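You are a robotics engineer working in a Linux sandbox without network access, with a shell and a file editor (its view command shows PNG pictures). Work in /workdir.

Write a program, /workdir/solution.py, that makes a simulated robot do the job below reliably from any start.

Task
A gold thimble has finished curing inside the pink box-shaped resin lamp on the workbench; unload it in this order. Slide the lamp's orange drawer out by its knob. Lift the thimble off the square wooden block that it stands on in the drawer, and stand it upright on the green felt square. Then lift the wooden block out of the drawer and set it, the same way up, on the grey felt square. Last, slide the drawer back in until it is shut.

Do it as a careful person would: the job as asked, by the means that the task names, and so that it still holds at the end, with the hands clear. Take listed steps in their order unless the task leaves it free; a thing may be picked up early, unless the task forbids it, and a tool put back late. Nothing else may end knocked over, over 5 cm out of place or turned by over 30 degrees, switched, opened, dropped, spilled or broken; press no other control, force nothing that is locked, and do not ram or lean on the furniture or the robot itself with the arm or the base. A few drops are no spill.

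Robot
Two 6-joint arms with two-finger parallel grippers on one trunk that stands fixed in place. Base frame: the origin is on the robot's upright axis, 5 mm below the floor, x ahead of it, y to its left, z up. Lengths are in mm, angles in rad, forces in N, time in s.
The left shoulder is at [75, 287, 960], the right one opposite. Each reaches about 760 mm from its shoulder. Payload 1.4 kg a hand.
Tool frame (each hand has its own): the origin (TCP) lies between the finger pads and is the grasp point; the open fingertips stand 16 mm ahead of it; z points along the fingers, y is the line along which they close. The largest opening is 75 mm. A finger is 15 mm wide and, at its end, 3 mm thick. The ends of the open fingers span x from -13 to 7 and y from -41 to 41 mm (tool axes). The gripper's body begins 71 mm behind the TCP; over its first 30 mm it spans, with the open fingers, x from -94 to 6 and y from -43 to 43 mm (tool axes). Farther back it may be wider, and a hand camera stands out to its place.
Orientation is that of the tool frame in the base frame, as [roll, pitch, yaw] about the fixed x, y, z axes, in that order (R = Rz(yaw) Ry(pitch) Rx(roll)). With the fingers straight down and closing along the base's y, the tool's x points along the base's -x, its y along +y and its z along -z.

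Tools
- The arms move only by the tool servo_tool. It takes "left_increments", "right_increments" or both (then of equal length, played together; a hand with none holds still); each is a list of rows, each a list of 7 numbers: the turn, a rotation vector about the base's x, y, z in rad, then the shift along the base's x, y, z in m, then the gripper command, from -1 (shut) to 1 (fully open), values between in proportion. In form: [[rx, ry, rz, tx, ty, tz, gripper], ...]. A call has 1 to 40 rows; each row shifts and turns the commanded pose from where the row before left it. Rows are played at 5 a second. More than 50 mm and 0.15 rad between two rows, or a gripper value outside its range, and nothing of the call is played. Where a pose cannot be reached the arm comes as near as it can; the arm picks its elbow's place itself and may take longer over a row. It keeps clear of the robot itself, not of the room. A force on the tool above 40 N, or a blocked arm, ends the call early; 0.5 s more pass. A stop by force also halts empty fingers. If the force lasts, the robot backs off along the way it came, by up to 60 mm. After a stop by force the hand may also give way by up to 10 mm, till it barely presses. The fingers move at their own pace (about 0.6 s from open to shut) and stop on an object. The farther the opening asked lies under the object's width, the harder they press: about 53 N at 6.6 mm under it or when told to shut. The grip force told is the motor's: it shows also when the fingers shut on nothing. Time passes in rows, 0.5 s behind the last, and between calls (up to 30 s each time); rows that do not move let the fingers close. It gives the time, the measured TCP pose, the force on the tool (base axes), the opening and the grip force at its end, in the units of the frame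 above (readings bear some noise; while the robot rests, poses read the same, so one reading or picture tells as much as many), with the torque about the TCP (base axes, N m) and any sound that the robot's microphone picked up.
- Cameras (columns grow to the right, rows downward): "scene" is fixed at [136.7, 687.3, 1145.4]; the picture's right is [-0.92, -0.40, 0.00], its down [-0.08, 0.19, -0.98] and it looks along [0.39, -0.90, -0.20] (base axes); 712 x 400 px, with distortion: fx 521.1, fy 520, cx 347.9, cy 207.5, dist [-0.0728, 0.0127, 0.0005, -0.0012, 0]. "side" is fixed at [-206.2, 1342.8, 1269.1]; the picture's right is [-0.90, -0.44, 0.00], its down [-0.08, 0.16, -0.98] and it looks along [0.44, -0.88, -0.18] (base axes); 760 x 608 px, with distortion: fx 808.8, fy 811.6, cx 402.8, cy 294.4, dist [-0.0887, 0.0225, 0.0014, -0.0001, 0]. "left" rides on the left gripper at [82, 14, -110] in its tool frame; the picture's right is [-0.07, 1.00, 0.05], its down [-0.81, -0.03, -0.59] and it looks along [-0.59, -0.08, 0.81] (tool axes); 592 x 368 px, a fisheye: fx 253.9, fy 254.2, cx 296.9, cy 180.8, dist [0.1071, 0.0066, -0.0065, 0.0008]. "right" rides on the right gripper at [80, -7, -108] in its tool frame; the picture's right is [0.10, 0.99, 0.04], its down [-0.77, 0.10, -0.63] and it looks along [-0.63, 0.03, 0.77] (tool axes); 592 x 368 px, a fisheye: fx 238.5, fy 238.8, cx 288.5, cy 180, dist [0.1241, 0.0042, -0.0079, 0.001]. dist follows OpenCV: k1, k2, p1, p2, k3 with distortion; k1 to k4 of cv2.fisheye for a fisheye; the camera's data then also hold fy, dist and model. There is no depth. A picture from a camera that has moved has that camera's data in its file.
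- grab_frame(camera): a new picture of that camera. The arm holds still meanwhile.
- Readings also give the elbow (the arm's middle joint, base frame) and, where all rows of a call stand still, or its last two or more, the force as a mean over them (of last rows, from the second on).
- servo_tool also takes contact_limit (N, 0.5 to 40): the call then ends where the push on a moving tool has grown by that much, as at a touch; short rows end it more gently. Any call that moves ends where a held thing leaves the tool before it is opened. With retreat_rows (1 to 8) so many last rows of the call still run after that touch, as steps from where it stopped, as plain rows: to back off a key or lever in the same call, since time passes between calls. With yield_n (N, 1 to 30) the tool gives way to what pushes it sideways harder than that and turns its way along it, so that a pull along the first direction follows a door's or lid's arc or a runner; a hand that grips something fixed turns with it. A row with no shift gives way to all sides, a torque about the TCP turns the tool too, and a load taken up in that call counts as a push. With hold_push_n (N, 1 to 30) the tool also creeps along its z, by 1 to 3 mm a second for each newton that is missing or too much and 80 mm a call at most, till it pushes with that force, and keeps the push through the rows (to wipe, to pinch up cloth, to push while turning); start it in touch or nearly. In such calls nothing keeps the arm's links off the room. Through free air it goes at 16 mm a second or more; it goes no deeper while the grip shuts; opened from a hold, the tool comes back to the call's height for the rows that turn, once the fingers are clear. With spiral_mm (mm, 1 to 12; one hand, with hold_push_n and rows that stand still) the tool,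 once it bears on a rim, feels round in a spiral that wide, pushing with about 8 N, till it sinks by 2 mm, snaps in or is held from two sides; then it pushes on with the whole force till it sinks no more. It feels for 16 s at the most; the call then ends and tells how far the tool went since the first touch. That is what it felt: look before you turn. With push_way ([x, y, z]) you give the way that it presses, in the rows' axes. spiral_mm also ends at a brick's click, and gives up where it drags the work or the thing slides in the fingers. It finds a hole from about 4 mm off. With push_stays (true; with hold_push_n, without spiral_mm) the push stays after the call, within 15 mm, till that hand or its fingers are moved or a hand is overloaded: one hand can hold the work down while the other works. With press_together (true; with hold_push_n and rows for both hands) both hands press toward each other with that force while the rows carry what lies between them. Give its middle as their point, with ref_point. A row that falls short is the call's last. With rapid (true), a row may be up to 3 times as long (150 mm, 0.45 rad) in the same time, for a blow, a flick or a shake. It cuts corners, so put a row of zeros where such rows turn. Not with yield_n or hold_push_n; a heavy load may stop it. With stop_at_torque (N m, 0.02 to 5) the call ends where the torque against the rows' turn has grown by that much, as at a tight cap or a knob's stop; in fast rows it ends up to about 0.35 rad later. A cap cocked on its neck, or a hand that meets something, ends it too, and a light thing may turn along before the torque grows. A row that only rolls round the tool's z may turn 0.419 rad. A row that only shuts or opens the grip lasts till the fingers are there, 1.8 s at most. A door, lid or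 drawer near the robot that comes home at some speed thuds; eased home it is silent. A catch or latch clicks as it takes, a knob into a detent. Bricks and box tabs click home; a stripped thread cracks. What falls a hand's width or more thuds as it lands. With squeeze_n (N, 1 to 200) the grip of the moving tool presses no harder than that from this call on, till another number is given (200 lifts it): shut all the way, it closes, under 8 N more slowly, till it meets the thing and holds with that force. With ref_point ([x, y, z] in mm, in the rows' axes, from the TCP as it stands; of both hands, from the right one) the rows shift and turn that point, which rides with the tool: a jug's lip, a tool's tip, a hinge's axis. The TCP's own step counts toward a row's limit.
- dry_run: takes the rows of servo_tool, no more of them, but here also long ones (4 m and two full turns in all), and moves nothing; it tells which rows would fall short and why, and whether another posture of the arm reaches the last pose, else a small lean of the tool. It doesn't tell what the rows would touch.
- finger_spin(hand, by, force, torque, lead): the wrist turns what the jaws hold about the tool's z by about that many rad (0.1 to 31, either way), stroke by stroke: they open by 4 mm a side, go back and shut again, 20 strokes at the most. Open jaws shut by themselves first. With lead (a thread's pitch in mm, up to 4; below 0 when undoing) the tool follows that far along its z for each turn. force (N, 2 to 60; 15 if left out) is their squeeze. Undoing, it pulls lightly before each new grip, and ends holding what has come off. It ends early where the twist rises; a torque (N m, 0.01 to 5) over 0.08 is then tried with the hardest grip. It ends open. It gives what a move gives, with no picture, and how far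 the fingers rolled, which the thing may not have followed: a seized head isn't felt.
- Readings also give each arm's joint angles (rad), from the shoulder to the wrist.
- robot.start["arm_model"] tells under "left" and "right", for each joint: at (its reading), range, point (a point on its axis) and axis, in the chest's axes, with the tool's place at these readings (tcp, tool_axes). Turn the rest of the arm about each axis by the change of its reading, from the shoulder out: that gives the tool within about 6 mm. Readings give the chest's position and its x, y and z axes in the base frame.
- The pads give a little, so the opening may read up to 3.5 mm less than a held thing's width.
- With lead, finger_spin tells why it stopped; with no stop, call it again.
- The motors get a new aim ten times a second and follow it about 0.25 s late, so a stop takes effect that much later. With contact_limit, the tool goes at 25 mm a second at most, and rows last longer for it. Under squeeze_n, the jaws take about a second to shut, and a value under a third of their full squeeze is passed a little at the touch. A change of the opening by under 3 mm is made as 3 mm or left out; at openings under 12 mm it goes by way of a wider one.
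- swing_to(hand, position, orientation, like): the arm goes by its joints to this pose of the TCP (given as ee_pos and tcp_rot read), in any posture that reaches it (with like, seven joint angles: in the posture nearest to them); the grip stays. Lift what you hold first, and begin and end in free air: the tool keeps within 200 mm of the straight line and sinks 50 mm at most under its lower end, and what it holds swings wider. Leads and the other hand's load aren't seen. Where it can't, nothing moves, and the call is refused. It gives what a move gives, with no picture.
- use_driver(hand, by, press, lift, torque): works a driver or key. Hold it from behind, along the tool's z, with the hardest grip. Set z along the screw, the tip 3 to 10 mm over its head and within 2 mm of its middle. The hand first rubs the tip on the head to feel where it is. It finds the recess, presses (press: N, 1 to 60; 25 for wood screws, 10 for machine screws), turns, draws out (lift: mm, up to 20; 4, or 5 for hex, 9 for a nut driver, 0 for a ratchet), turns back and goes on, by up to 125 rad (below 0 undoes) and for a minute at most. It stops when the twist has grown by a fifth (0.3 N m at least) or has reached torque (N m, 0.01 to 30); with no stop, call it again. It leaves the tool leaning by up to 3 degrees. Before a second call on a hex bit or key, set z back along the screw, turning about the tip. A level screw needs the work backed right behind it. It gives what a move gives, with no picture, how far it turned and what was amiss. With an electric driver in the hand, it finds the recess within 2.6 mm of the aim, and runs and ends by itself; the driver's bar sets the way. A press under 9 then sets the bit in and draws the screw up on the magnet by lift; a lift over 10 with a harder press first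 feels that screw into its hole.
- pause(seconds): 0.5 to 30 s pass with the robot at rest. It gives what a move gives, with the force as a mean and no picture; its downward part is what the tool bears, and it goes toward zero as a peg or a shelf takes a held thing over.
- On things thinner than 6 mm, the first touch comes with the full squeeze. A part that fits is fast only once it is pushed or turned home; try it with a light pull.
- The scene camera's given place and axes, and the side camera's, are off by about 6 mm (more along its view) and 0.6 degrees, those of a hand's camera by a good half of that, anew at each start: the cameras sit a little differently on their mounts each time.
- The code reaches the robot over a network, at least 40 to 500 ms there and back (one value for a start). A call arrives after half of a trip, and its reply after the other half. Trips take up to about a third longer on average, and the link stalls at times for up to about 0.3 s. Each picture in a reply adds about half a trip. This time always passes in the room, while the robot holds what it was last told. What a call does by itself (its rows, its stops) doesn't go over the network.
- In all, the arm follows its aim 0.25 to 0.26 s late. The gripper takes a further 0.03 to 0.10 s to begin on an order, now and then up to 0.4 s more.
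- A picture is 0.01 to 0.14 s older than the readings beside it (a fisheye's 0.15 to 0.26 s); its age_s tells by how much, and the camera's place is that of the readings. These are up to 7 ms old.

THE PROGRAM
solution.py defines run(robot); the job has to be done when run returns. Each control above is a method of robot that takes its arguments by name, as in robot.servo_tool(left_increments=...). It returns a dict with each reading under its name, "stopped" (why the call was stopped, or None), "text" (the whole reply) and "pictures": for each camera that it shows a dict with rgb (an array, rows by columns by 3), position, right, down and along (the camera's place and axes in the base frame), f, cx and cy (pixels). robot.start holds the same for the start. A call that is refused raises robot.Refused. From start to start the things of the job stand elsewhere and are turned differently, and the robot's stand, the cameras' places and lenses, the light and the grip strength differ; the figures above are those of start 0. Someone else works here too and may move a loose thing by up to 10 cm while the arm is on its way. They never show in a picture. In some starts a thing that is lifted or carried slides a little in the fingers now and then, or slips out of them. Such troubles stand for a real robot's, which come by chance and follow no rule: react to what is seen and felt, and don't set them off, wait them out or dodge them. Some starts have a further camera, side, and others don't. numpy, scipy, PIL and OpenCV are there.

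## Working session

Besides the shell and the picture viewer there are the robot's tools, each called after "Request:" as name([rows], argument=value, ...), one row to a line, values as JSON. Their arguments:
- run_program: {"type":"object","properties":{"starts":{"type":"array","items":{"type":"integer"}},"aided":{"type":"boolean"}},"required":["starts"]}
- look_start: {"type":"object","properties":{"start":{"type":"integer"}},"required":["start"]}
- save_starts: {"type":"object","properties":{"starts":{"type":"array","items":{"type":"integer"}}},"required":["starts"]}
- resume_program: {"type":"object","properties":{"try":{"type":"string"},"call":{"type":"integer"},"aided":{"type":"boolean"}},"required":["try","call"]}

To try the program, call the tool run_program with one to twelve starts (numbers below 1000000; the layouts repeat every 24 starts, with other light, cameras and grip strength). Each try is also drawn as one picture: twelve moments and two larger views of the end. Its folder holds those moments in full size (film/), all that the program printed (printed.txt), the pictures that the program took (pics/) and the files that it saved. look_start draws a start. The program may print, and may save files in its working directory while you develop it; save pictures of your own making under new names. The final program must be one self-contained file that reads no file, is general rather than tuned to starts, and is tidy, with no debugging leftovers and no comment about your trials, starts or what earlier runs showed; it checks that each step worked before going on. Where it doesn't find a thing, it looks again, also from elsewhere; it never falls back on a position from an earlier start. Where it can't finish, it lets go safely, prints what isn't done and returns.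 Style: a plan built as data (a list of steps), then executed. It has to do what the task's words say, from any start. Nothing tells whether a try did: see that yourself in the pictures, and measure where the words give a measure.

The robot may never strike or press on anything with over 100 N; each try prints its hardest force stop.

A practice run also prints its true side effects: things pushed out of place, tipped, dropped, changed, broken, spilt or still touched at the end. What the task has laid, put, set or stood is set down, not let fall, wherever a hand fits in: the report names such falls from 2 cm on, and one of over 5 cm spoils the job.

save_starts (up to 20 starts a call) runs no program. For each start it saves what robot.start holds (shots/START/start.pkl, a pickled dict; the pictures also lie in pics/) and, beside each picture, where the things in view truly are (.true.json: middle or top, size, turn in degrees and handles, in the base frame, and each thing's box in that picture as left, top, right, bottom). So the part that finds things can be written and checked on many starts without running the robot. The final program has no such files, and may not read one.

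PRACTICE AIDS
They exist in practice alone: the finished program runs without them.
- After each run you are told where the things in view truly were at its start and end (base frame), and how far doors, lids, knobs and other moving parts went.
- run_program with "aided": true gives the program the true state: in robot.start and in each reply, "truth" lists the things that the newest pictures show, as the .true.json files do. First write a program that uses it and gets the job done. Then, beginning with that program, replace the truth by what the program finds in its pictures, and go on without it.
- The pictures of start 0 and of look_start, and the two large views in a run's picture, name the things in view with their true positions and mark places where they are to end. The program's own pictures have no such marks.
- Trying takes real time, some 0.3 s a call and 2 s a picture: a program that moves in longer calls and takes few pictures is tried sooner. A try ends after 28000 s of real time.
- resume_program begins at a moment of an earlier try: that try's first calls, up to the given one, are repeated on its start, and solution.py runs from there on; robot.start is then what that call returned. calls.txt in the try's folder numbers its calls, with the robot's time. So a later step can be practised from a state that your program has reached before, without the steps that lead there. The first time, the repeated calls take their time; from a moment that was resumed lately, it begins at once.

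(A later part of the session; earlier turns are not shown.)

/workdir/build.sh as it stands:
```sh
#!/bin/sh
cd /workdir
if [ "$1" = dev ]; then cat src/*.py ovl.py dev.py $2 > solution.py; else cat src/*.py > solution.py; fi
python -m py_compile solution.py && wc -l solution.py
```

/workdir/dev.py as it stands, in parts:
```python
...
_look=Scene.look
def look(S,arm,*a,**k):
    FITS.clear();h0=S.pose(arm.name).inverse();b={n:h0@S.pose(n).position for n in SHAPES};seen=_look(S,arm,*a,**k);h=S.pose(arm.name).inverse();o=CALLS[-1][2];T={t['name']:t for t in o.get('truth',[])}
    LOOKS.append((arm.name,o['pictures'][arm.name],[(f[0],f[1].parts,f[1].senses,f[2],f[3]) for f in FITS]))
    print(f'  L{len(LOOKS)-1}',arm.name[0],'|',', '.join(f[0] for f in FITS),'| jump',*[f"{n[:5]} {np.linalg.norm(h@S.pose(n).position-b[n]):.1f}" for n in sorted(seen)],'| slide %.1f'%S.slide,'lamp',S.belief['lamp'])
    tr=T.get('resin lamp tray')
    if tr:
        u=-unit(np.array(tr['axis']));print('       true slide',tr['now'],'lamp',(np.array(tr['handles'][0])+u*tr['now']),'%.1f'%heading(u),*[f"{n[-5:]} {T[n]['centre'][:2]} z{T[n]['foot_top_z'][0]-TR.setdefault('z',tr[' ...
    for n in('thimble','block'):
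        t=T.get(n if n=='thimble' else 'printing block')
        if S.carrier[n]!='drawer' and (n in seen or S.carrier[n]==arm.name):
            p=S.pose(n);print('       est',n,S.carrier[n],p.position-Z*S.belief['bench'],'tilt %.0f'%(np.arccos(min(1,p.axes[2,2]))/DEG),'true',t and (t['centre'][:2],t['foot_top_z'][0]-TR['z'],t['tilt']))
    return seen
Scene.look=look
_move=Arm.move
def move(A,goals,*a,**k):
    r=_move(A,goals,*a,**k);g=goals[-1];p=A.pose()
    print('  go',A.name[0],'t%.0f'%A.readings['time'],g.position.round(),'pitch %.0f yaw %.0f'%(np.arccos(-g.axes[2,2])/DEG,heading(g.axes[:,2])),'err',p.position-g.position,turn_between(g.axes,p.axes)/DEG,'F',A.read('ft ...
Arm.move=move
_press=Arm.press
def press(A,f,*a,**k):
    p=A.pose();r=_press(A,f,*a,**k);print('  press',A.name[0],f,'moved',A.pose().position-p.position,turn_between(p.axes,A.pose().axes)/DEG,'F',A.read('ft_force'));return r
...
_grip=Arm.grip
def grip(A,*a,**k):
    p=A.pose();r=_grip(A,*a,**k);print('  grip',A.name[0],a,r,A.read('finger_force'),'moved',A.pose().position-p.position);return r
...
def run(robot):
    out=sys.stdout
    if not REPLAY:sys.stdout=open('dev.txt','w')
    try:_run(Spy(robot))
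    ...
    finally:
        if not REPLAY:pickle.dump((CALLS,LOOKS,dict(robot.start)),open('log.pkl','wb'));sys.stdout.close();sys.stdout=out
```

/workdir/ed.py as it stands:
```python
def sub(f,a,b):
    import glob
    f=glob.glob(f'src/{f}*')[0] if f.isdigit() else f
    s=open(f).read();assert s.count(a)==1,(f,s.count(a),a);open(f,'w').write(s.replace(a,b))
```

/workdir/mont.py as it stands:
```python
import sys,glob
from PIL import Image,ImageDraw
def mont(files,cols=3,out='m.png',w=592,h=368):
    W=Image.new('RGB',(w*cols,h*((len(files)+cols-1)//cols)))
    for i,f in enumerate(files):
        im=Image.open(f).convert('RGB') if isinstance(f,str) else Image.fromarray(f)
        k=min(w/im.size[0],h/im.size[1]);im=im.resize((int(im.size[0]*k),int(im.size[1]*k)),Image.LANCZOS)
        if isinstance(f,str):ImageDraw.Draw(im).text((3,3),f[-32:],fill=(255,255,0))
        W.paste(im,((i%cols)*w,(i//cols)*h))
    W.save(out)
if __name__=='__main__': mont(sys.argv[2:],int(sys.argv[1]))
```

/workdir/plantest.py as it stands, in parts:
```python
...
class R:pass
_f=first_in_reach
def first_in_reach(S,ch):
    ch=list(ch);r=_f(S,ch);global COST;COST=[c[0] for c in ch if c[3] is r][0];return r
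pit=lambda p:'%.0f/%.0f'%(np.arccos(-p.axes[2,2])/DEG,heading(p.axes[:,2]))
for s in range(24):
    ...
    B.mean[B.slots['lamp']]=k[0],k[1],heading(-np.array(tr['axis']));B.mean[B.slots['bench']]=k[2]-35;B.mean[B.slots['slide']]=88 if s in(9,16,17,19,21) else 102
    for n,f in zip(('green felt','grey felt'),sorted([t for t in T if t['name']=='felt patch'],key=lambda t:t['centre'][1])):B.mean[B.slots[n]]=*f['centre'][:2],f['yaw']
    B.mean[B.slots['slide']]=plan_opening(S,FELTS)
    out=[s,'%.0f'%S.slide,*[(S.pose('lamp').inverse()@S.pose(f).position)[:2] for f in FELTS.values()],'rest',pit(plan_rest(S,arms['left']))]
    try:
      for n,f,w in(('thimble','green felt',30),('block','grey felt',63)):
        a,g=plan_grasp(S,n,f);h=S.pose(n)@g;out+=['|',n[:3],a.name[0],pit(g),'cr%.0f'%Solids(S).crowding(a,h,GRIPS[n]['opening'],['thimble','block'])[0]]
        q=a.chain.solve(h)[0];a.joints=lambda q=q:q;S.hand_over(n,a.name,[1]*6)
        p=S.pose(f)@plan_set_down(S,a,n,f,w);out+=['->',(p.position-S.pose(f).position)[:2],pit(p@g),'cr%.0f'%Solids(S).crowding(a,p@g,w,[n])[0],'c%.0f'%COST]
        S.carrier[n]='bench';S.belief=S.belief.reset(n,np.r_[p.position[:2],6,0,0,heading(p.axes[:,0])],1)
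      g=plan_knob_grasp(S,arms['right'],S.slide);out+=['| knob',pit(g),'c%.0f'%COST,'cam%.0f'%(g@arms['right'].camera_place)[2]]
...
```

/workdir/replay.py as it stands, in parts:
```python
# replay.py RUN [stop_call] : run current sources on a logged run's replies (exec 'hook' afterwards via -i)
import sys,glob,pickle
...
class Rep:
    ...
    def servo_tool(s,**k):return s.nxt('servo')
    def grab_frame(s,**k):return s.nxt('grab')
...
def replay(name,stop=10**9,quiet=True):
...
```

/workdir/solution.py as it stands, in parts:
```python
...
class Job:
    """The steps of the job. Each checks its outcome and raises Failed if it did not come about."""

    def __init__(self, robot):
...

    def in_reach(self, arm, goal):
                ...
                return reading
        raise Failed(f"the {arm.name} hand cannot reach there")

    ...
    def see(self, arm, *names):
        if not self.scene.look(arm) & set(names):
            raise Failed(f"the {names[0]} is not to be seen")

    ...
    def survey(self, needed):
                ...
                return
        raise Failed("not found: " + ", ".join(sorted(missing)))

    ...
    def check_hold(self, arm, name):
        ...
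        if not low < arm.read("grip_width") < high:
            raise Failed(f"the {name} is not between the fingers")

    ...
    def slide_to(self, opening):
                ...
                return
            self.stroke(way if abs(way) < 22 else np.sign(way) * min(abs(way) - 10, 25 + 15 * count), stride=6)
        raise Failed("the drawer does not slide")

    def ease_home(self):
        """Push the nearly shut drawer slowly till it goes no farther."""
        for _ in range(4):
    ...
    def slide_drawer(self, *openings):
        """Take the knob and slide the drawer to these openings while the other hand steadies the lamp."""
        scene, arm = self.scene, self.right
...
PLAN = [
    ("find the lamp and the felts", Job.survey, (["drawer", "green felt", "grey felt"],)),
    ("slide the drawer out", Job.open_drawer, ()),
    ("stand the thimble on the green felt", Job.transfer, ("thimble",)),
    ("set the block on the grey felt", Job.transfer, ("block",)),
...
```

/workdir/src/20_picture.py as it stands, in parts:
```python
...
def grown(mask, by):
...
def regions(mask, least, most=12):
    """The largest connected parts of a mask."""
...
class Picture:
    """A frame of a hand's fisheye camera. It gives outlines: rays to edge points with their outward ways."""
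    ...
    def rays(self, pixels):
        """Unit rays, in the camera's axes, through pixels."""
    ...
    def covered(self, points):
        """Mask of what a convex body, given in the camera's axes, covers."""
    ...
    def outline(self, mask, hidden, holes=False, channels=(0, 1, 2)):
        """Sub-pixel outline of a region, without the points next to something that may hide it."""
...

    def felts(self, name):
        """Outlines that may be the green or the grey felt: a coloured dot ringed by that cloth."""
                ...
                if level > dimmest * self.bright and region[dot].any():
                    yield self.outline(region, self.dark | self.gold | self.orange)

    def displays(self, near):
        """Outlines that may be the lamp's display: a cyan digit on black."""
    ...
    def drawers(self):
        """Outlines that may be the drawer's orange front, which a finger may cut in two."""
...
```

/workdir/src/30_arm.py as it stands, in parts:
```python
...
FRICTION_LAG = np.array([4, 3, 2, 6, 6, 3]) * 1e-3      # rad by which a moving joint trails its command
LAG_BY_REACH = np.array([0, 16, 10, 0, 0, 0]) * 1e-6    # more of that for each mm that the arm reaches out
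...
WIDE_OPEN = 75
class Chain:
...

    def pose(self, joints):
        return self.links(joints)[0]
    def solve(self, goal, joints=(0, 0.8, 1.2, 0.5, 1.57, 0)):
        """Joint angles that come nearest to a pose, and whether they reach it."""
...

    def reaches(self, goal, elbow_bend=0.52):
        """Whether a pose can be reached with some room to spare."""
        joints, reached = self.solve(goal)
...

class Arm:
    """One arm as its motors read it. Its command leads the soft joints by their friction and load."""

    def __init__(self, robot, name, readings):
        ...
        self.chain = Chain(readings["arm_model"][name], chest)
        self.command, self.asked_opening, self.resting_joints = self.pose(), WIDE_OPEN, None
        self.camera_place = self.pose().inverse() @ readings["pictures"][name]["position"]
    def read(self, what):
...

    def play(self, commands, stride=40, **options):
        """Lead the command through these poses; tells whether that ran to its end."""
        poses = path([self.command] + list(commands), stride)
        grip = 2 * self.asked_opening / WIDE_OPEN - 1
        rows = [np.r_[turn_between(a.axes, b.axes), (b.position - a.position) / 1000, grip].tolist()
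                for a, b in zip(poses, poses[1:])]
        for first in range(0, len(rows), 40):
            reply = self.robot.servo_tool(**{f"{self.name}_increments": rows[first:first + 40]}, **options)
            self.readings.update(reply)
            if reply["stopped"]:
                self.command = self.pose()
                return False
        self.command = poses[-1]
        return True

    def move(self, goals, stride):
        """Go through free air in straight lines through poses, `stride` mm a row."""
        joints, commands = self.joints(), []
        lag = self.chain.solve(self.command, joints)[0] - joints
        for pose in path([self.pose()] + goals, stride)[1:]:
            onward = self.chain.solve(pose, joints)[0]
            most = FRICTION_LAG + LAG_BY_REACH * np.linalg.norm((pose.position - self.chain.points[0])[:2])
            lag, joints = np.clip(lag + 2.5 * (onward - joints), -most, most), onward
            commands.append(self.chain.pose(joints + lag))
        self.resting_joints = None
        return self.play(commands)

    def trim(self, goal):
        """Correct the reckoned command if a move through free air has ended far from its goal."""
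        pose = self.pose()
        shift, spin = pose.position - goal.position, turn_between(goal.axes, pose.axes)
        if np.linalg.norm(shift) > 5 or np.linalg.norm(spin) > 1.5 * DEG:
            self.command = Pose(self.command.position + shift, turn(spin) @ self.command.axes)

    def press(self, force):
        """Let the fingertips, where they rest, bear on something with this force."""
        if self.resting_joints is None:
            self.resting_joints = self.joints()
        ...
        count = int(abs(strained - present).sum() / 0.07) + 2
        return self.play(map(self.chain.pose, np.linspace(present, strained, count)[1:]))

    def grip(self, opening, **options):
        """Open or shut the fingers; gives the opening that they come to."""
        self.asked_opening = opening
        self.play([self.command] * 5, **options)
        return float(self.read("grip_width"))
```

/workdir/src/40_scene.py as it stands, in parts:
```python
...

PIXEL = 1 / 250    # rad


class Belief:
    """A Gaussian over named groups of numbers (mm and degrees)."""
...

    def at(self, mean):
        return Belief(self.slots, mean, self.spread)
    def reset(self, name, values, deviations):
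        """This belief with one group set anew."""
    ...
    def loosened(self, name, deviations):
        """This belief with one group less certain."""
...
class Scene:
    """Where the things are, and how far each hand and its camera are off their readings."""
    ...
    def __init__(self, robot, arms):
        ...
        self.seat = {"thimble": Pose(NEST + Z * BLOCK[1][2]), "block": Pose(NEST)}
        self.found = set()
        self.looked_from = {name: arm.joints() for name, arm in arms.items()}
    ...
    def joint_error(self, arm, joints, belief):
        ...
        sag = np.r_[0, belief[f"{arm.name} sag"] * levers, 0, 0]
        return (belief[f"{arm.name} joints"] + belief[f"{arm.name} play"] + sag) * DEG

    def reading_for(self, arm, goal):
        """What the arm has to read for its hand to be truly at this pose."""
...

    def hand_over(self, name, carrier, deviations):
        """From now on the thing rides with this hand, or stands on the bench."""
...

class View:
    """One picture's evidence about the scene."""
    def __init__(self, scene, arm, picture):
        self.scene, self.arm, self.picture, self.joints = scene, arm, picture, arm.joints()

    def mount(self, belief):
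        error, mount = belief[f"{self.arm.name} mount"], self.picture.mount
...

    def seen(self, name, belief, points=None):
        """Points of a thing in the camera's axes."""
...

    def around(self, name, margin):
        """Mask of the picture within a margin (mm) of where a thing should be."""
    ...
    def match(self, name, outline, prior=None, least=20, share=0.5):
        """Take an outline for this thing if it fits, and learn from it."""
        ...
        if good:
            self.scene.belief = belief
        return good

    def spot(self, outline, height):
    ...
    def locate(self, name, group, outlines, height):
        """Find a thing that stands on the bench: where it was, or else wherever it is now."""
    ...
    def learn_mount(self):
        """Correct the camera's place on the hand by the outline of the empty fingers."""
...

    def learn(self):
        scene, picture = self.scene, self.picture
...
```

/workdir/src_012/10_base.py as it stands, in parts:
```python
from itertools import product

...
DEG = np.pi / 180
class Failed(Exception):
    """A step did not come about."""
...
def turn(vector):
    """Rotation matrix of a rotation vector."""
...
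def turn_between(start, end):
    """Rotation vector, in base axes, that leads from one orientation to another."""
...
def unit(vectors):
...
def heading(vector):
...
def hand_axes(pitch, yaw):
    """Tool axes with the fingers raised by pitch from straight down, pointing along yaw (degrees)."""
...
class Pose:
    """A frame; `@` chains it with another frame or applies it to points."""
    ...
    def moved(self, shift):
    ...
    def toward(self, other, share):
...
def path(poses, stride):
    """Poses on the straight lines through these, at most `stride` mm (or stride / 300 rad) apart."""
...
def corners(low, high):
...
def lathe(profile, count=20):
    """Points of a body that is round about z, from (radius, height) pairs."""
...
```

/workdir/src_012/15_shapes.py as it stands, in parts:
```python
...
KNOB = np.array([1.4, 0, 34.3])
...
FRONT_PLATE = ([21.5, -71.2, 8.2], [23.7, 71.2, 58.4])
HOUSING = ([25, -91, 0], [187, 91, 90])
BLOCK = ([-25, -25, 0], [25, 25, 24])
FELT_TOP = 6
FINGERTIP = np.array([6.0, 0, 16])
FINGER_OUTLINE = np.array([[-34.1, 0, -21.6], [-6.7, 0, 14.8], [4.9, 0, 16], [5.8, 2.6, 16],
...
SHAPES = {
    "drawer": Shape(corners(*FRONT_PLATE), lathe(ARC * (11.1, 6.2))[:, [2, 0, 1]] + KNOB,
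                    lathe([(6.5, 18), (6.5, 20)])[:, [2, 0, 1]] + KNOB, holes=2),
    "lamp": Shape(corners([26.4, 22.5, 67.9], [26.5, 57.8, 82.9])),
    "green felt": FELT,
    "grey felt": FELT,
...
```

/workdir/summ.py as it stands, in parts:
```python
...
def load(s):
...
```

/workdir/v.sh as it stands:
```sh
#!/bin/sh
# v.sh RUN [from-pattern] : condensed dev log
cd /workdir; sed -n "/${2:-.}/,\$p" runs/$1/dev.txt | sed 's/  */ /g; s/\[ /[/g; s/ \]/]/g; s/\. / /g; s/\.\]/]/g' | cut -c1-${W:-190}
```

```bash
cd /workdir && f(){ sed 's/| jump[^|]*|/|/; s/ s[0-9],/,/g; s/fing [0-9/]*,//; s/\(err \[[^]]*\]\) \[[^]]*\]/\1/' | grep -v 'go . t.* 10[456][0-9]\]' | cut -c1-135; }; echo 17; ./v.sh 015_start17 'drawer shut' | f | sed -n '8,10p;16,27p'; echo 100; ./v.sh 015_start100 'drawer shut' | f | sed -n '8,40p'
```

```text
17
 go l t124 [658 -6 963] pitch 57 yaw -34 err [-0.5 0.6 0.8] F [-10.7 4.8 -2.4] w 0.0
 press l [-0 -0 -2] moved [2.2 0.5 -0.1] [-0.2 -0.4 0.1] F [11.3 -5.3 5.2]
 press l [-0 -0 -18] moved [-6.4 3.1 -10.3] [1.3 2.1 -0.1] F [-5.9 2.4 14.4]
 go r t134 [505 -34 903] pitch 55 yaw 39 err [-1.1 -0.5 1.5] F [-5.4 -2.4 2.3] w 40.0
 L36 r |  drawe 143/181, green 152/173, lamp 21/27, thimb 13/58, block 23/48 s3 | slide 99.7 lamp [612.4 -39.8 -5.4]
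 go r t136 [508 -31 898] pitch 55 yaw 39 err [-3.4 0.3 4.9] F [-8.3 -4.5 2.5] w 40.0
 grip r (0,) 22.1 34.4 moved [2.3 -0.3 -4.6]
 L37 r | drawe 131/161, green 206/229, lamp 18/27, thimb 21/80, block 38/64 s2 | slide 81.7 lamp [613.4 -40.9 -6.1]
 est block bench [495.6 104 5.4] tilt 1 true None
 L38 r | drawe 134/154, green 168/176, thimb 49/120, block 26/60 s1 | slide 44.4 lamp [614.8 -40.2 -6.1]
 L39 r | drawe 118/138, green 130/133, thimb 53/109, block 8/38 s1 | slide 15.9 lamp [615.2 -40.3 -6]
 L40 r | drawe 121/141, green 117/119, thimb 39/85, block 5/29 s0 | slide 6.4 lamp [615.1 -40.2 -5.7]
 L41 r | drawe 161/179, thimb 20/26, block 1/19 s0 | slide -4.5 lamp [614.6 -38.3 -4.9]
 est thimble bench [497.1 -51.7 6.2] tilt 1 true None
 grip r (40,) 39.7 0.0 moved [0.9 4.3 4.7]
100
 L34 l | drawe 124/200, green 22/28, lamp 44/51 s0 | slide 92.3 lamp [608.2 -122.9 -17.6]
 go l t129 [641 -69 946] pitch 59 yaw -44 err [-0.8 2.2 2.1] F [-8.7 5.6 -0.4] w 0.0
 press l [-0 -0 -2] moved [-6.7 3.2 -17.3] [1.4 2.5 -0] F [9.7 -5.9 1.9]
 press l [-0 -0 -18] moved [-23.9 15.2 -55.1] [5.7 8.9 0.4] F [3.9 -2.5 12]
 go r t137 [447 -102 959] pitch 59 yaw 12 err [-2.6 -1.1 -0.7] F [-2.7 -2.3 2.3] w 41.3
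 L35 r |  drawe 99/99, green 82/88, lamp 17/19, thimb 25/31, block 31/43 s2 | slide 92.1 lamp [607.9 -123.
 est thimble bench [446.2 -295.1 5.8] tilt 1 true None
 est block bench [539.3 -5.5 4.2] tilt 1 true None
 go r t139 [490 -90 928] pitch 59 yaw 13 err [-2.6 -0.8 -0.6] F [-5 -2.3 0.1] w 41.3
 L36 r |  drawe 121/140, green 75/93, thimb 29/46, block 44/63 s1 | slide 92.0 lamp [607.6 -124.5 -17.4]
 est thimble bench [445.8 -295.3 5.9] tilt 0 true None
 est block bench [539.9 -5.5 4.1] tilt 1 true None
 go r t141 [509 -87 914] pitch 59 yaw 12 err [-2.5 -1.4 -2.3] F [-4.8 -1.7 1.1] w 41.3
 L37 r |  drawe 122/166, thimb 25/45, block 58/86 s1 | slide 92.0 lamp [607.4 -124.7 -17.3]
 est thimble bench [445.6 -295.4 6.1] tilt 0 true None
 est block bench [540.4 -5.4 3.9] tilt 0 true None
 go r t142 [515 -87 910] pitch 59 yaw 12 err [-1 -0.1 0.4] F [-2.5 -1.3 2] w 41.3
 grip r (0,) 21.1 33.9 moved [-0.1 -0.2 -0.3]
 L38 r | drawe 83/127, green 50/57, block 12/96 s1 | slide 85.3 lamp [608.7 -121.7 -18.4]
 L39 r | drawe 110/174 s18, block 9/92 s14 | slide 73.8 lamp [620.3 -113.9 -17.3]
 press l [-0 -0 -27] moved [-3 2 -5.9] [0.8 0.9 -0.1] F [6.2 -2.5 19.3]
 L40 r | drawe 42/178, drawe 42/178, drawe 42/178, drawe 124/178, block 0/63 s2 | slide 43.5 lamp [622.4 -92.6 0]
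 press l [-0 -0 -27] moved [0 -0.1 0] [0 0 0] F [6.2 0.7 17.9]
 L41 r | drawe 133/196 s15, block 0/120 s0 | slide 18.8 lamp [618.5 -88.8 7.4]
 L42 r | drawe 131/191, block 0/36 s0 | slide 9.1 lamp [618.8 -89.2 10.4]
 L43 r | drawe 132/183, block 6/53 s8 | slide 6.0 lamp [619.1 -89.7 11.6]
 !! stopped in row 7 (left hand): the arm was blocked; the commanded pose is now the measured one {}
TROUBLE the hand was stopped while it moved the drawer
 L44 r |  drawe 78/81, green 77/77, thimb 5/13, block 13/25 s2 | slide 6.5 lamp [614.9 -84.5 11.3]
 est block bench [540.2 -5.5 3.9] tilt 0 true None
 !! None {'left hand out of reach, approached as far as the arm can': 'row 2 (row 2: the arm is stretched; short by 11.0 mm and 0.035 r
 L45 l |  drawe 8/211 s3 | slide 6.5 lamp [614.9 -84.5 11.3]
```

```bash
cd /workdir && cat > f.sh <<'E'
#!/bin/sh
# f.sh RUN pattern : very condensed log
W=300 ./v.sh "$1" "$2" | sed 's/| jump[^|]*|/|/; s/ s[0-9],/,/g; s/fing [0-9/]*,//; s/\(err \[[^]]*\]\) \[[^]]*\]/\1/' | grep -v 'go . t.* 10[456][0-9]\]' | cut -c1-${W:-135}
E
chmod +x f.sh; echo 26; ./f.sh 015_start26 'set the block'; echo 132;  ./f.sh 015_start132 'set the block'
```

```text
26
set the block on the grey felt
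 go l t102 [506 -88 973] pitch 43 yaw -11 err [-1.7 -1.2 -1.8] F [-5.4 6.1 -2.3] w 74.9
 L22 l |  drawe 210/217, grey 122/122, lamp 26/29 s0 | slide 99.0 lamp [606.9 -89.5 -3]
 go l t104 [528 -84 935] pitch 42 yaw -8 err [-2.5 0.1 15.8] F [-3.7 0.5 3.7] w 74.9
 L23 l |  drawe 198/214 s23, grey 133/138, lamp 30/33 s2 | slide 98.3 lamp [609.7 -90.4 -3]
 go l t107 [545 -81 907] pitch 43 yaw -8 err [10.2 -3.8 44.3] F [-8.3 5.7 5.6] w 74.9
 L24 l |  drawe 102/224 s12, drawe 224/224, grey 152/154, lamp 6/37 s1 | slide 98.4 lamp [641.5 -91.4 -2.8]
 go l t112 [564 -71 897] pitch 42 yaw -7 err [15.2 -12.8 57.8] F [0.5 -2 9.9] w 74.9
 grip l (0,) 0.0 45.3 moved [-12.7 16.4 -58.1]
TROUBLE the block is not between the fingers
 L25 r |  drawe 53/60 s26, green 79/79 s29, grey 0/71, grey 69/71, thimb 0/12 s0 | slide 97.2 lamp [645.1 -89.4 -1.7]
 L26 l |  green 38/41, grey 55/60 s14, lamp 0/12 s0 | slide 96.9 lamp [645.4 -87.9 -1.7]
132
set the block on the grey felt
 go r t113 [611 -40 980] pitch 49 yaw 5 err [-0.2 0.9 -0.3] F [-11.1 -7.6 -3.7] w 74.9
 L22 r |  drawe 267/296, grey 65/65, lamp 32/32, block 35/50 s4 | slide 98.4 lamp [680.7 -50.3 0.8]
 go r t116 [643 -36 942] pitch 50 yaw 5 err [0.6 -0.8 -0.1] F [0.2 1 0.9] w 74.9
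 L23 r |  drawe 348/385, grey 71/72, lamp 40/48, block 20/20 s0 | slide 98.9 lamp [681.1 -50.5 0.8]
 go r t119 [652 -38 913] pitch 49 yaw 4 err [0.2 -0.9 -1.5] F [-5.7 -2 0.2] w 74.9
 L24 r |  drawe 319/375, grey 76/80, lamp 33/41 s1 | slide 99.1 lamp [680.7 -50.7 0.7]
 go r t121 [654 -38 905] pitch 50 yaw 4 err [-0.3 -0.1 -1] F [0.9 1.3 1.4] w 74.9
 grip r (0,) 49.4 26.3 moved [0.6 0.2 -2.8]
 !! stopped in row 9 (right hand): the held thing left the tool; the commanded pose is now the measured one {}
 go r t128 [646 -38 972] pitch 51 yaw 5 err [0.2 -0.7 0.9] F [-11.8 -7.3 -3.6] w 26.0
TROUBLE the right hand was stopped on its way
 L25 r |  drawe 85/89, green 78/78, grey 41/42, thimb 1/14 s0 | slide 99.1 lamp [680.7 -50.6 0.8]
 est block right [378.7 -242 165.2] tilt 18 true None
 L26 l |  drawe 53/59, green 32/38, grey 52/52 s1 | slide 99.4 lamp [680.3 -50.9 0.8]
```

```bash
cd /workdir && ./f.sh 015_start100 'set the block' | sed -n '2,28p' | grep -v 'est '; python - <<'E'
import pickle,cv2,glob,numpy as np
from mont import mont
ims=[]
for r,ix in(('015_start26',(23,24)),('015_start100',(25,27,28,35))):
    C,L,_=pickle.load(open(f'runs/{r}/log.pkl','rb'));ims+=[L[i][1]['rgb'][::-1,::-1].copy() for i in ix]
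    if '26' in r:
        for c in C[57:65]:
            if c[0]=='servo':print(c[2]['time'],len(c[1].get('left_increments',[])),c[2]['left_joint angles'],c[2]['left_ee_pos'],c[2]['right_ee_pos'])
mont(ims,3,w=560,h=348)
E
```

```text
 go r t93 [548 -92 982] pitch 39 yaw -12 err [-0.4 -2.3 2] F [1.2 -0.2 0.7] w 74.6
 L23 r |  drawe 240/271, green 52/53, grey 75/75, lamp 27/29, block 35/47 s3 | slide 94.2 lamp [606.7 -119.4 -16.5]
 go r t95 [579 -98 942] pitch 38 yaw -13 err [-1.2 -0.2 0.5] F [-5.6 -1.9 -0.7] w 74.6
 L24 r |  drawe 320/363, green 0/160, grey 64/64, lamp 34/39, block 37/45 s1 | slide 94.2 lamp [606.9 -119.5 -16.6]
 go r t97 [587 -102 913] pitch 38 yaw -13 err [-2.1 0.3 1.7] F [0 0.7 2.8] w 74.6
 L25 r |  drawe 325/372, grey 58/58, lamp 29/40 s2 | slide 94.5 lamp [605.6 -120.5 -16.5]
 go r t98 [589 -103 905] pitch 39 yaw -14 err [-1 -2.2 1.9] F [1.5 1.9 1.8] w 74.6
 grip r (0,) 49.4 27.6 moved [-0.7 -0.9 -5.4]
 go r t103 [580 -106 972] pitch 38 yaw -14 err [-3 -2 -7.8] F [-8.2 -4.2 -4.8] w 49.4
 L26 r | drawe 268/339, green 0/185, grey 54/55, lamp 12/16 s0 | slide 94.2 lamp [606.2 -119.7 -16.5]
 go r t107 [532 12 976] pitch 38 yaw 3 err [-1.6 -0.2 -1.2] F [-11.7 -10.2 -5.4] w 49.4
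 L27 r | drawe 219/222, grey 135/135, lamp 29/31 s0 | slide 94.3 lamp [606.1 -120 -16.5]
 go r t110 [533 13 925] pitch 39 yaw 4 err [-2.9 -1 -4.3] F [7.3 6.4 1.7] w 49.4
 L28 r | drawe 193/208, grey 120/166, lamp 10/13 s0 | slide 94.2 lamp [606.2 -120 -16.5]
 go r t112 [533 12 896] pitch 39 yaw 4 err [-1.6 -2.5 -0.8] F [5.9 5 2.6] w 49.4
 L29 r | drawe 144/146 s0 | slide 94.2 lamp [606.1 -120 -16.4]
 grip r (np.float64(63.4),) 63.4 0.0 moved [-0.2 -0.3 -1.1]
 go r t116 [523 9 934] pitch 38 yaw 3 err [-1.3 -1.4 -2.3] F [0.2 -1.3 -3] w 63.4
 L30 r |  drawe 216/216, block 49/65 s2 | slide 94.4 lamp [605.1 -118.6 -16.3]
 L31 r |  drawe 64/75, green 73/73, grey 0/217, grey 9/217, lamp 11/13, thimb 3/12, block 11/19 s1 | slide 94.4 lamp [604.9 -118.6 -16.
slide the drawer shut
 go l t124 [603 -28 999] pitch 58 yaw -43 err [-1.4 2.4 -2.7] F [-8.1 4.5 -2.1] w 0.0
102.3 18 [0.791, 0.908, 0.0, 0.672, 0.902, 1.963, 0.557] [504.1, -88.9, 970.7] [364.0, -246.8, 1043.6]
104.3 3 [0.759, 0.991, 0.0, 0.597, 0.897, 1.967, 0.56] [525.4, -83.8, 950.7] [364.0, -246.8, 1043.6]
107.3 7 [0.735, 1.037, 0.0, 0.553, 0.803, 1.984, 0.536] [555.6, -84.9, 951.7] [364.0, -246.8, 1043.6]
111.8 15 [0.707, 1.098, 0.0, 0.457, 0.775, 1.97, 0.508] [578.8, -83.5, 954.6] [364.0, -246.8, 1043.6]
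116.3 5 [0.693, 1.157, 0.0, 0.487, 0.845, 1.948, 0.518] [566.1, -67.1, 896.5] [364.1, -246.8, 1043.6]
```

View /workdir/m.png

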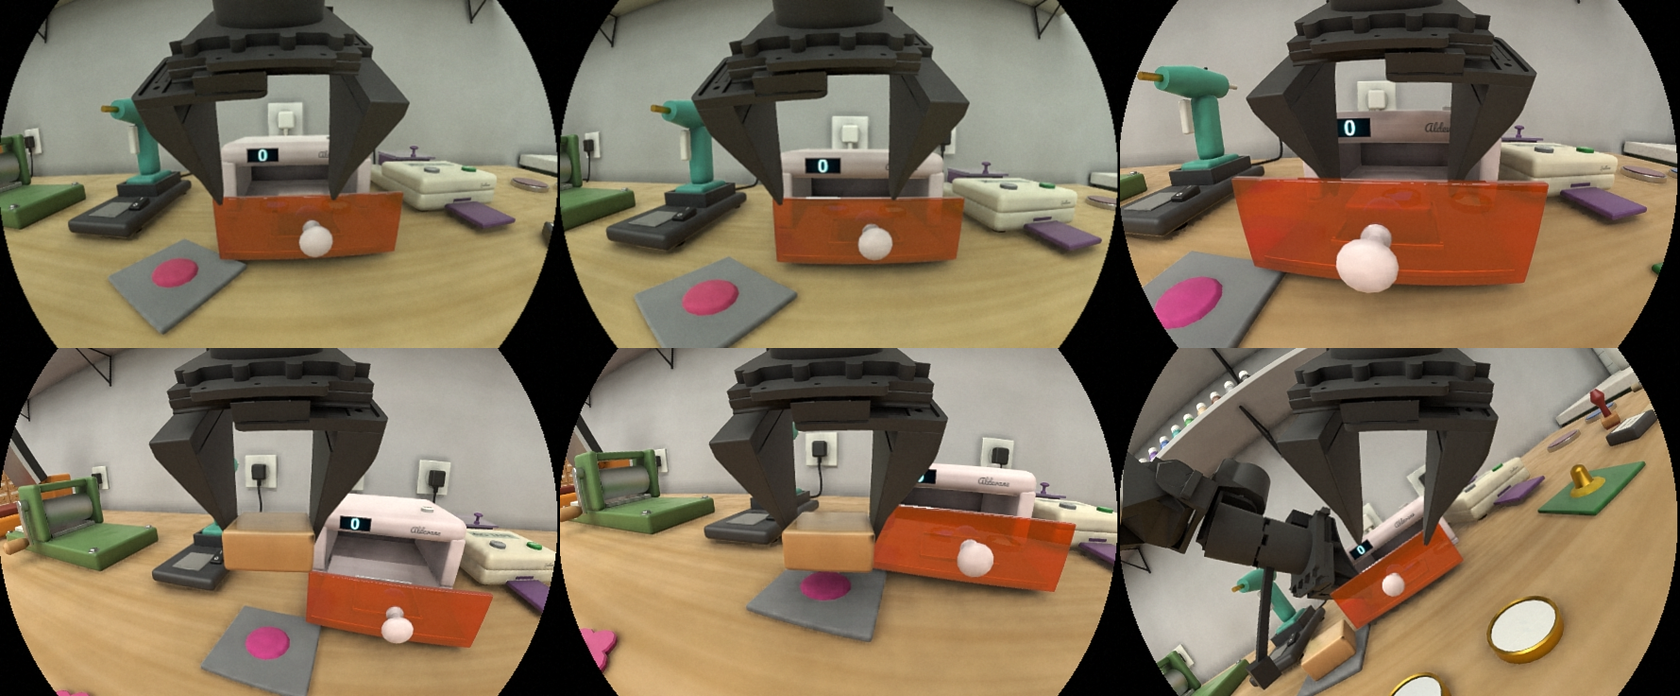

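```bash
cd /workdir && cat > t1.py <<'E'
exec(open('replay.py').read())
for r,n,k in(('015_start26',22,'b'),('015_start100',31,'r'),('015_start17',31,'r')):
    C=Rep(r).C;g=[i for i,c in enumerate(C) if c[0]=='grab'];J,_=replay(r,g[n]+1);S=J.scene
    p=S.pose('block')@plan_grasp(S,'block','grey felt')[1] if k=='b' else S.pose('lamp')@plan_rest(S,J.left)
    q,ok=J.left.chain.solve(p);print(r,ok,J.left.chain.pose(q).position-p.position)
E
python t1.py; cp -r src src_015; cat > e1.py <<'E'
from ed import sub
def cut(f,a,b,new):
    import glob;f=glob.glob(f'src/{f}*')[0];s=open(f).read();i=s.index(a);j=s.index(b,i) if b else len(s);open(f,'w').write(s[:i]+new+s[j:])
cut('30','\n    def reaches(','\n\nclass Arm','')
cut('30','    def move(','    def press(','''    def move(self, goals, stride):
        """Go through free air, in straight lines at `stride` mm a row, to where the joints read these angles."""
        joints, commands = self.joints(), []
        lag = self.chain.solve(self.command, joints)[0] - joints
        for goal in goals:
            line = path([self.chain.pose(joints), self.chain.pose(goal)], stride)
            for pose, blend in zip(line[1:], np.linspace(joints, goal, len(line))[1:]):
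                onward = self.chain.solve(Pose(pose.position, self.chain.pose(blend).axes), blend)[0]
                most = FRICTION_LAG + LAG_BY_REACH * np.linalg.norm((pose.position - self.shoulder)[:2])
                lag, joints = np.clip(lag + 2.5 * (onward - joints), -most, most), onward
                commands.append(self.chain.pose(joints + lag))
        self.resting_joints = None
        return self.play(commands)

    def trim(self, joints):
        """Correct the reckoned command if a move through free air has ended far from these joint angles."""
        goal, pose = self.chain.pose(joints), self.pose()
        shift, spin = pose.position - goal.position, turn_between(goal.axes, pose.axes)
        if np.linalg.norm(shift) > 5 or np.linalg.norm(spin) > 1.5 * DEG:
            self.command = Pose(self.command.position + shift, turn(spin) @ self.command.axes)

''')
sub('30','''        self.command, self.asked''','''        self.shoulder = self.chain.points[0]
        self.command, self.asked''')
# play raises
cut('30','    def play(','    def move(','''    def play(self, commands, stride=40, **options):
        """Lead the command through these poses."""
        poses = path([self.command] + list(commands), stride)
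        grip = 2 * self.asked_opening / WIDE_OPEN - 1
        rows = [np.r_[turn_between(a.axes, b.axes), (b.position - a.position) / 1000, grip].tolist()
                for a, b in zip(poses, poses[1:])]
        for first in range(0, len(rows), 40):
            reply = self.robot.servo_tool(**{f"{self.name}_increments": rows[first:first + 40]}, **options)
            self.readings.update(reply)
            if reply["stopped"]:
                self.command = self.pose()
                raise Failed(reply["stopped"])
        self.command = poses[-1]

''')
sub('30','return self.play(commands)','self.play(commands)');sub('30','return self.play(map','self.play(map')
cut('30','    def grip(',None,'''    def grip(self, opening, **options):
        self.asked_opening = min(opening, WIDE_OPEN)
        self.play([self.command] * 5, **options)


''')
sub('15','FELT_TOP = 6\n','''TRAY = ([22, -72, 7], [160, 72, 13])
PATCH = ([-39, -39, 0], [39, 39, 6])
BENCH = ([250, -500, -50], [850, 500, 0])
LYING_TILT = 96
''')
cut('40','    def reading_for(','    def pose(','''    def joints_for(self, arm, goal, elbow_bend):
        """What the joints have to read for the hand to be truly at a pose; None if that is at or beyond their limits."""
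        true, reached = arm.chain.solve(goal)
        joints = true - self.joint_error(arm, true - self.joint_error(arm, true, self.belief), self.belief)
        spare = np.minimum(joints - arm.chain.limits[0], arm.chain.limits[1] - joints).min()
        return joints if reached and joints[2] > elbow_bend and spare > elbow_bend - 0.38 else None

''')
cut('40','    def hand_over(','class View','''    def put(self, name, carrier, pose, deviations):
        """From now on the thing rides, at this pose, with a hand or the drawer, or rests on the bench."""
        self.carrier[name], self.seat[name] = carrier, self.pose(carrier).inverse() @ pose
        self.belief = self.belief.reset(name, 0, deviations)

    def loosen(self, name, deviations):
        self.belief = self.belief.loosened(name, deviations)

    def landing(self, name, origin, ray, height):
        """Where a ray meets the middle of a thing that rests on something, and what carries the thing there."""
        for support, (low, high) in SUPPORTS:
            frame = self.pose(support)
            spot = origin + ray * (frame.position[2] + high[2] + height - origin[2]) / min(ray[2], -1e-3)
            local = (frame.inverse() @ spot)[:2]
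            if support != name and (local > low[:2]).all() and (local < high[:2]).all():
                return spot, "drawer" if "drawer" in (support, self.carrier.get(support)) else "bench"
        return None, None

    def look(self, arm):
        """Take a picture with a hand's camera and learn from it."""
        view = View(self, arm, Picture(self.robot.grab_frame(camera=arm.name)["pictures"][arm.name], arm.pose()))
        self.belief = self.belief.reset(f"{arm.name} play", 0, self.PLAY)
        self.loosen(f"{arm.name} joints", 0.3 * np.sqrt(abs(view.joints - self.looked_from[arm.name])))
        self.looked_from[arm.name] = view.joints
        for name in ("lamp", "green felt", "grey felt"):
            self.loosen(name, [0.7, 0.7, 0.2])
        for name, carrier in self.carrier.items():
            self.loosen(name, [1.5, 0.3, 1.5, 1, 3, 1] if carrier in self.arms else [0.5, 0.5, 0, 0, 0, 0.5])
        self.loosen("slide", 0.5)
        view.learn()
        self.found |= view.sighted
        return view


''')
sub('40','PIXEL = 1 / 250    # rad\n','''PIXEL = 1 / 250    # rad
SUPPORTS = [("block", BLOCK), ("drawer", TRAY), ("green felt", PATCH), ("grey felt", PATCH), ("bench", BENCH)]
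THIMBLE_POSTURES = [np.eye(3)] + [turn(Z * yaw * DEG) @ turn(Y * LYING_TILT * DEG) for yaw in range(0, 360, 20)]
''')
sub('40','picture, arm.joints()\n','picture, arm.joints()\n        self.sighted = set()\n')
cut('40','    def seen(','    def around(','''    def seen(self, name, belief, points=None, pose=None):
        """Points of a thing in the camera's axes."""
        points = SHAPES[name].points if points is None else points
        if name == "thimble":
            points = points * (1 + belief["thimble size"][[0, 0, 1]] / 100)
        return self.camera(belief).inverse() @ (pose or self.scene.pose(name, belief, self.joints)) @ points

''')
sub('40','''            self.scene.belief = belief
        return good''','''            self.scene.belief = belief
            self.sighted.add(name)
        return good''')
cut('40','    def learn(self):',None,'''    def thimble_guesses(self, near, radius):
        """For each posture of the thimble, how well it covers a gold patch near a place, and its pose there."""
        scene, picture, camera = self.scene, self.picture, self.camera(self.scene.belief)
        guesses = [(0, None)] * len(THIMBLE_POSTURES)
        for region in regions(picture.gold, 40):
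            ray = camera.axes @ picture.rays(np.argwhere(region).mean(0)[::-1].copy())[0]
            middle = scene.landing("thimble", camera.position, ray, 9.5)[0]
            if middle is None or np.linalg.norm(middle - near) > 3 * radius:
                continue
            for index, axes in enumerate(THIMBLE_POSTURES):
                pose = Pose(middle - 9.5 * axes[:, 2], axes)
                cover = picture.covered(self.seen("thimble", scene.belief, pose=pose))
                overlap = (cover & region).sum() / (cover | region).sum()
                if overlap > guesses[index][0]:
                    guesses[index] = overlap, pose
        return guesses

    def block_guess(self, pose, deviations, count):
        """How well the block's edges show at best near a pose, and its pose there."""
        camera = self.camera(self.scene.belief)
        random = np.random.default_rng(0)
        changes = random.normal(size=(count, 6)) * deviations
        for step in (4, 2.5, 1.5, 0.8, 0.4, 0):
            axes = Rotation.from_rotvec(changes[:, 3:] * DEG).as_matrix() @ pose.axes
            scores = self.picture.block_scores(camera.inverse() @ (pose.position + changes[:, :3]), camera.axes.T @ axes)
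            best = np.argsort(0.004 * ((changes / deviations) ** 2).sum(1) - scores)[:40]
            guess = scores[best[0]], Pose(pose.position + changes[best[0], :3], axes[best[0]])
            changes = changes[best].repeat(20, 0) + random.normal(size=(800, 6)) * np.minimum(step, deviations / 2)
        return guess

    def guesses(self, name, near, radius):
        if name == "thimble":
            return self.thimble_guesses(near, radius)
        foot = np.r_[near[:2], self.scene.belief["bench"] + 8]
        return [self.block_guess(Pose(foot), np.array([radius, radius, 5, 2, 2, 90]), 400 * radius)]

    def learn_block(self, hidden):
        deviations = np.hypot(self.scene.belief.deviations("block"), [2, 2, 1, 0.3, 0.3, 1])
        score, pose = self.block_guess(self.scene.pose("block"), deviations, 800)
        if score > CLEARLY_SEEN["block"]:
            region = self.picture.covered(self.seen("block", self.scene.belief, pose=pose))
            self.match("block", self.picture.outline(region, hidden), least=12)

    def learn(self):
        scene, picture = self.scene, self.picture
        self.learn_mount()
        self.locate("drawer", "lamp", picture.drawers(), KNOB[2])
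        for name in ("green felt", "grey felt"):
            self.locate(name, name, picture.felts(name, self.around("block", 3)), PATCH[1][2])
        if "drawer" in self.sighted | scene.found:
            any(self.match("lamp", outline, least=12) for outline in picture.displays(self.around("lamp", 40)))
        hidden = picture.dark | grown(picture.orange, 3)
        in_the_open = ["bench"] + ["drawer"] * bool(scene.slide > 60)
        if scene.carrier["thimble"] in in_the_open + [self.arm.name] and "thimble" not in scene.lost:
            near = self.around("thimble", 8)
            for region in regions(picture.gold & near, 40, 1):
                self.match("thimble", picture.outline(region, hidden | ~near, channels=[2]), least=12)
        if scene.carrier["block"] in in_the_open and "block" not in scene.lost:
            self.learn_block(hidden | self.around("thimble", 2))


''')
sub('40','self.found = set()','self.found, self.lost = set(), set()')
sub('40','THIMBLE_POSTURES = [','CLEARLY_SEEN = {"thimble": 0.55, "block": 0.3}\nTHIMBLE_POSTURES = [')
sub('40','''    def at(self, mean):''','''    def deviations(self, name):
        return np.sqrt(np.diag(self.spread)[self.slots[name]])

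    def at(self, mean):''')
sub('20','def felts(self, name):','def felts(self, name, hidden):');sub('20','region, self.dark | self.gold | self.orange)','region, hidden | self.dark | self.gold | self.orange)')
sub('20','''    def felts(''','''    @cached_property
    def creases(self):
        """For eight directions, how plainly an edge runs that way through each pixel, from 0 to 1."""
        down, right = np.gradient(cv2.GaussianBlur(np.log(self.rgb + 10), (0, 0), 0.8), axis=(0, 1))
        slopes = np.array([np.sqrt(((down * np.cos(a) - right * np.sin(a)) ** 2).mean(2)) for a in np.arange(8) * np.pi / 8])
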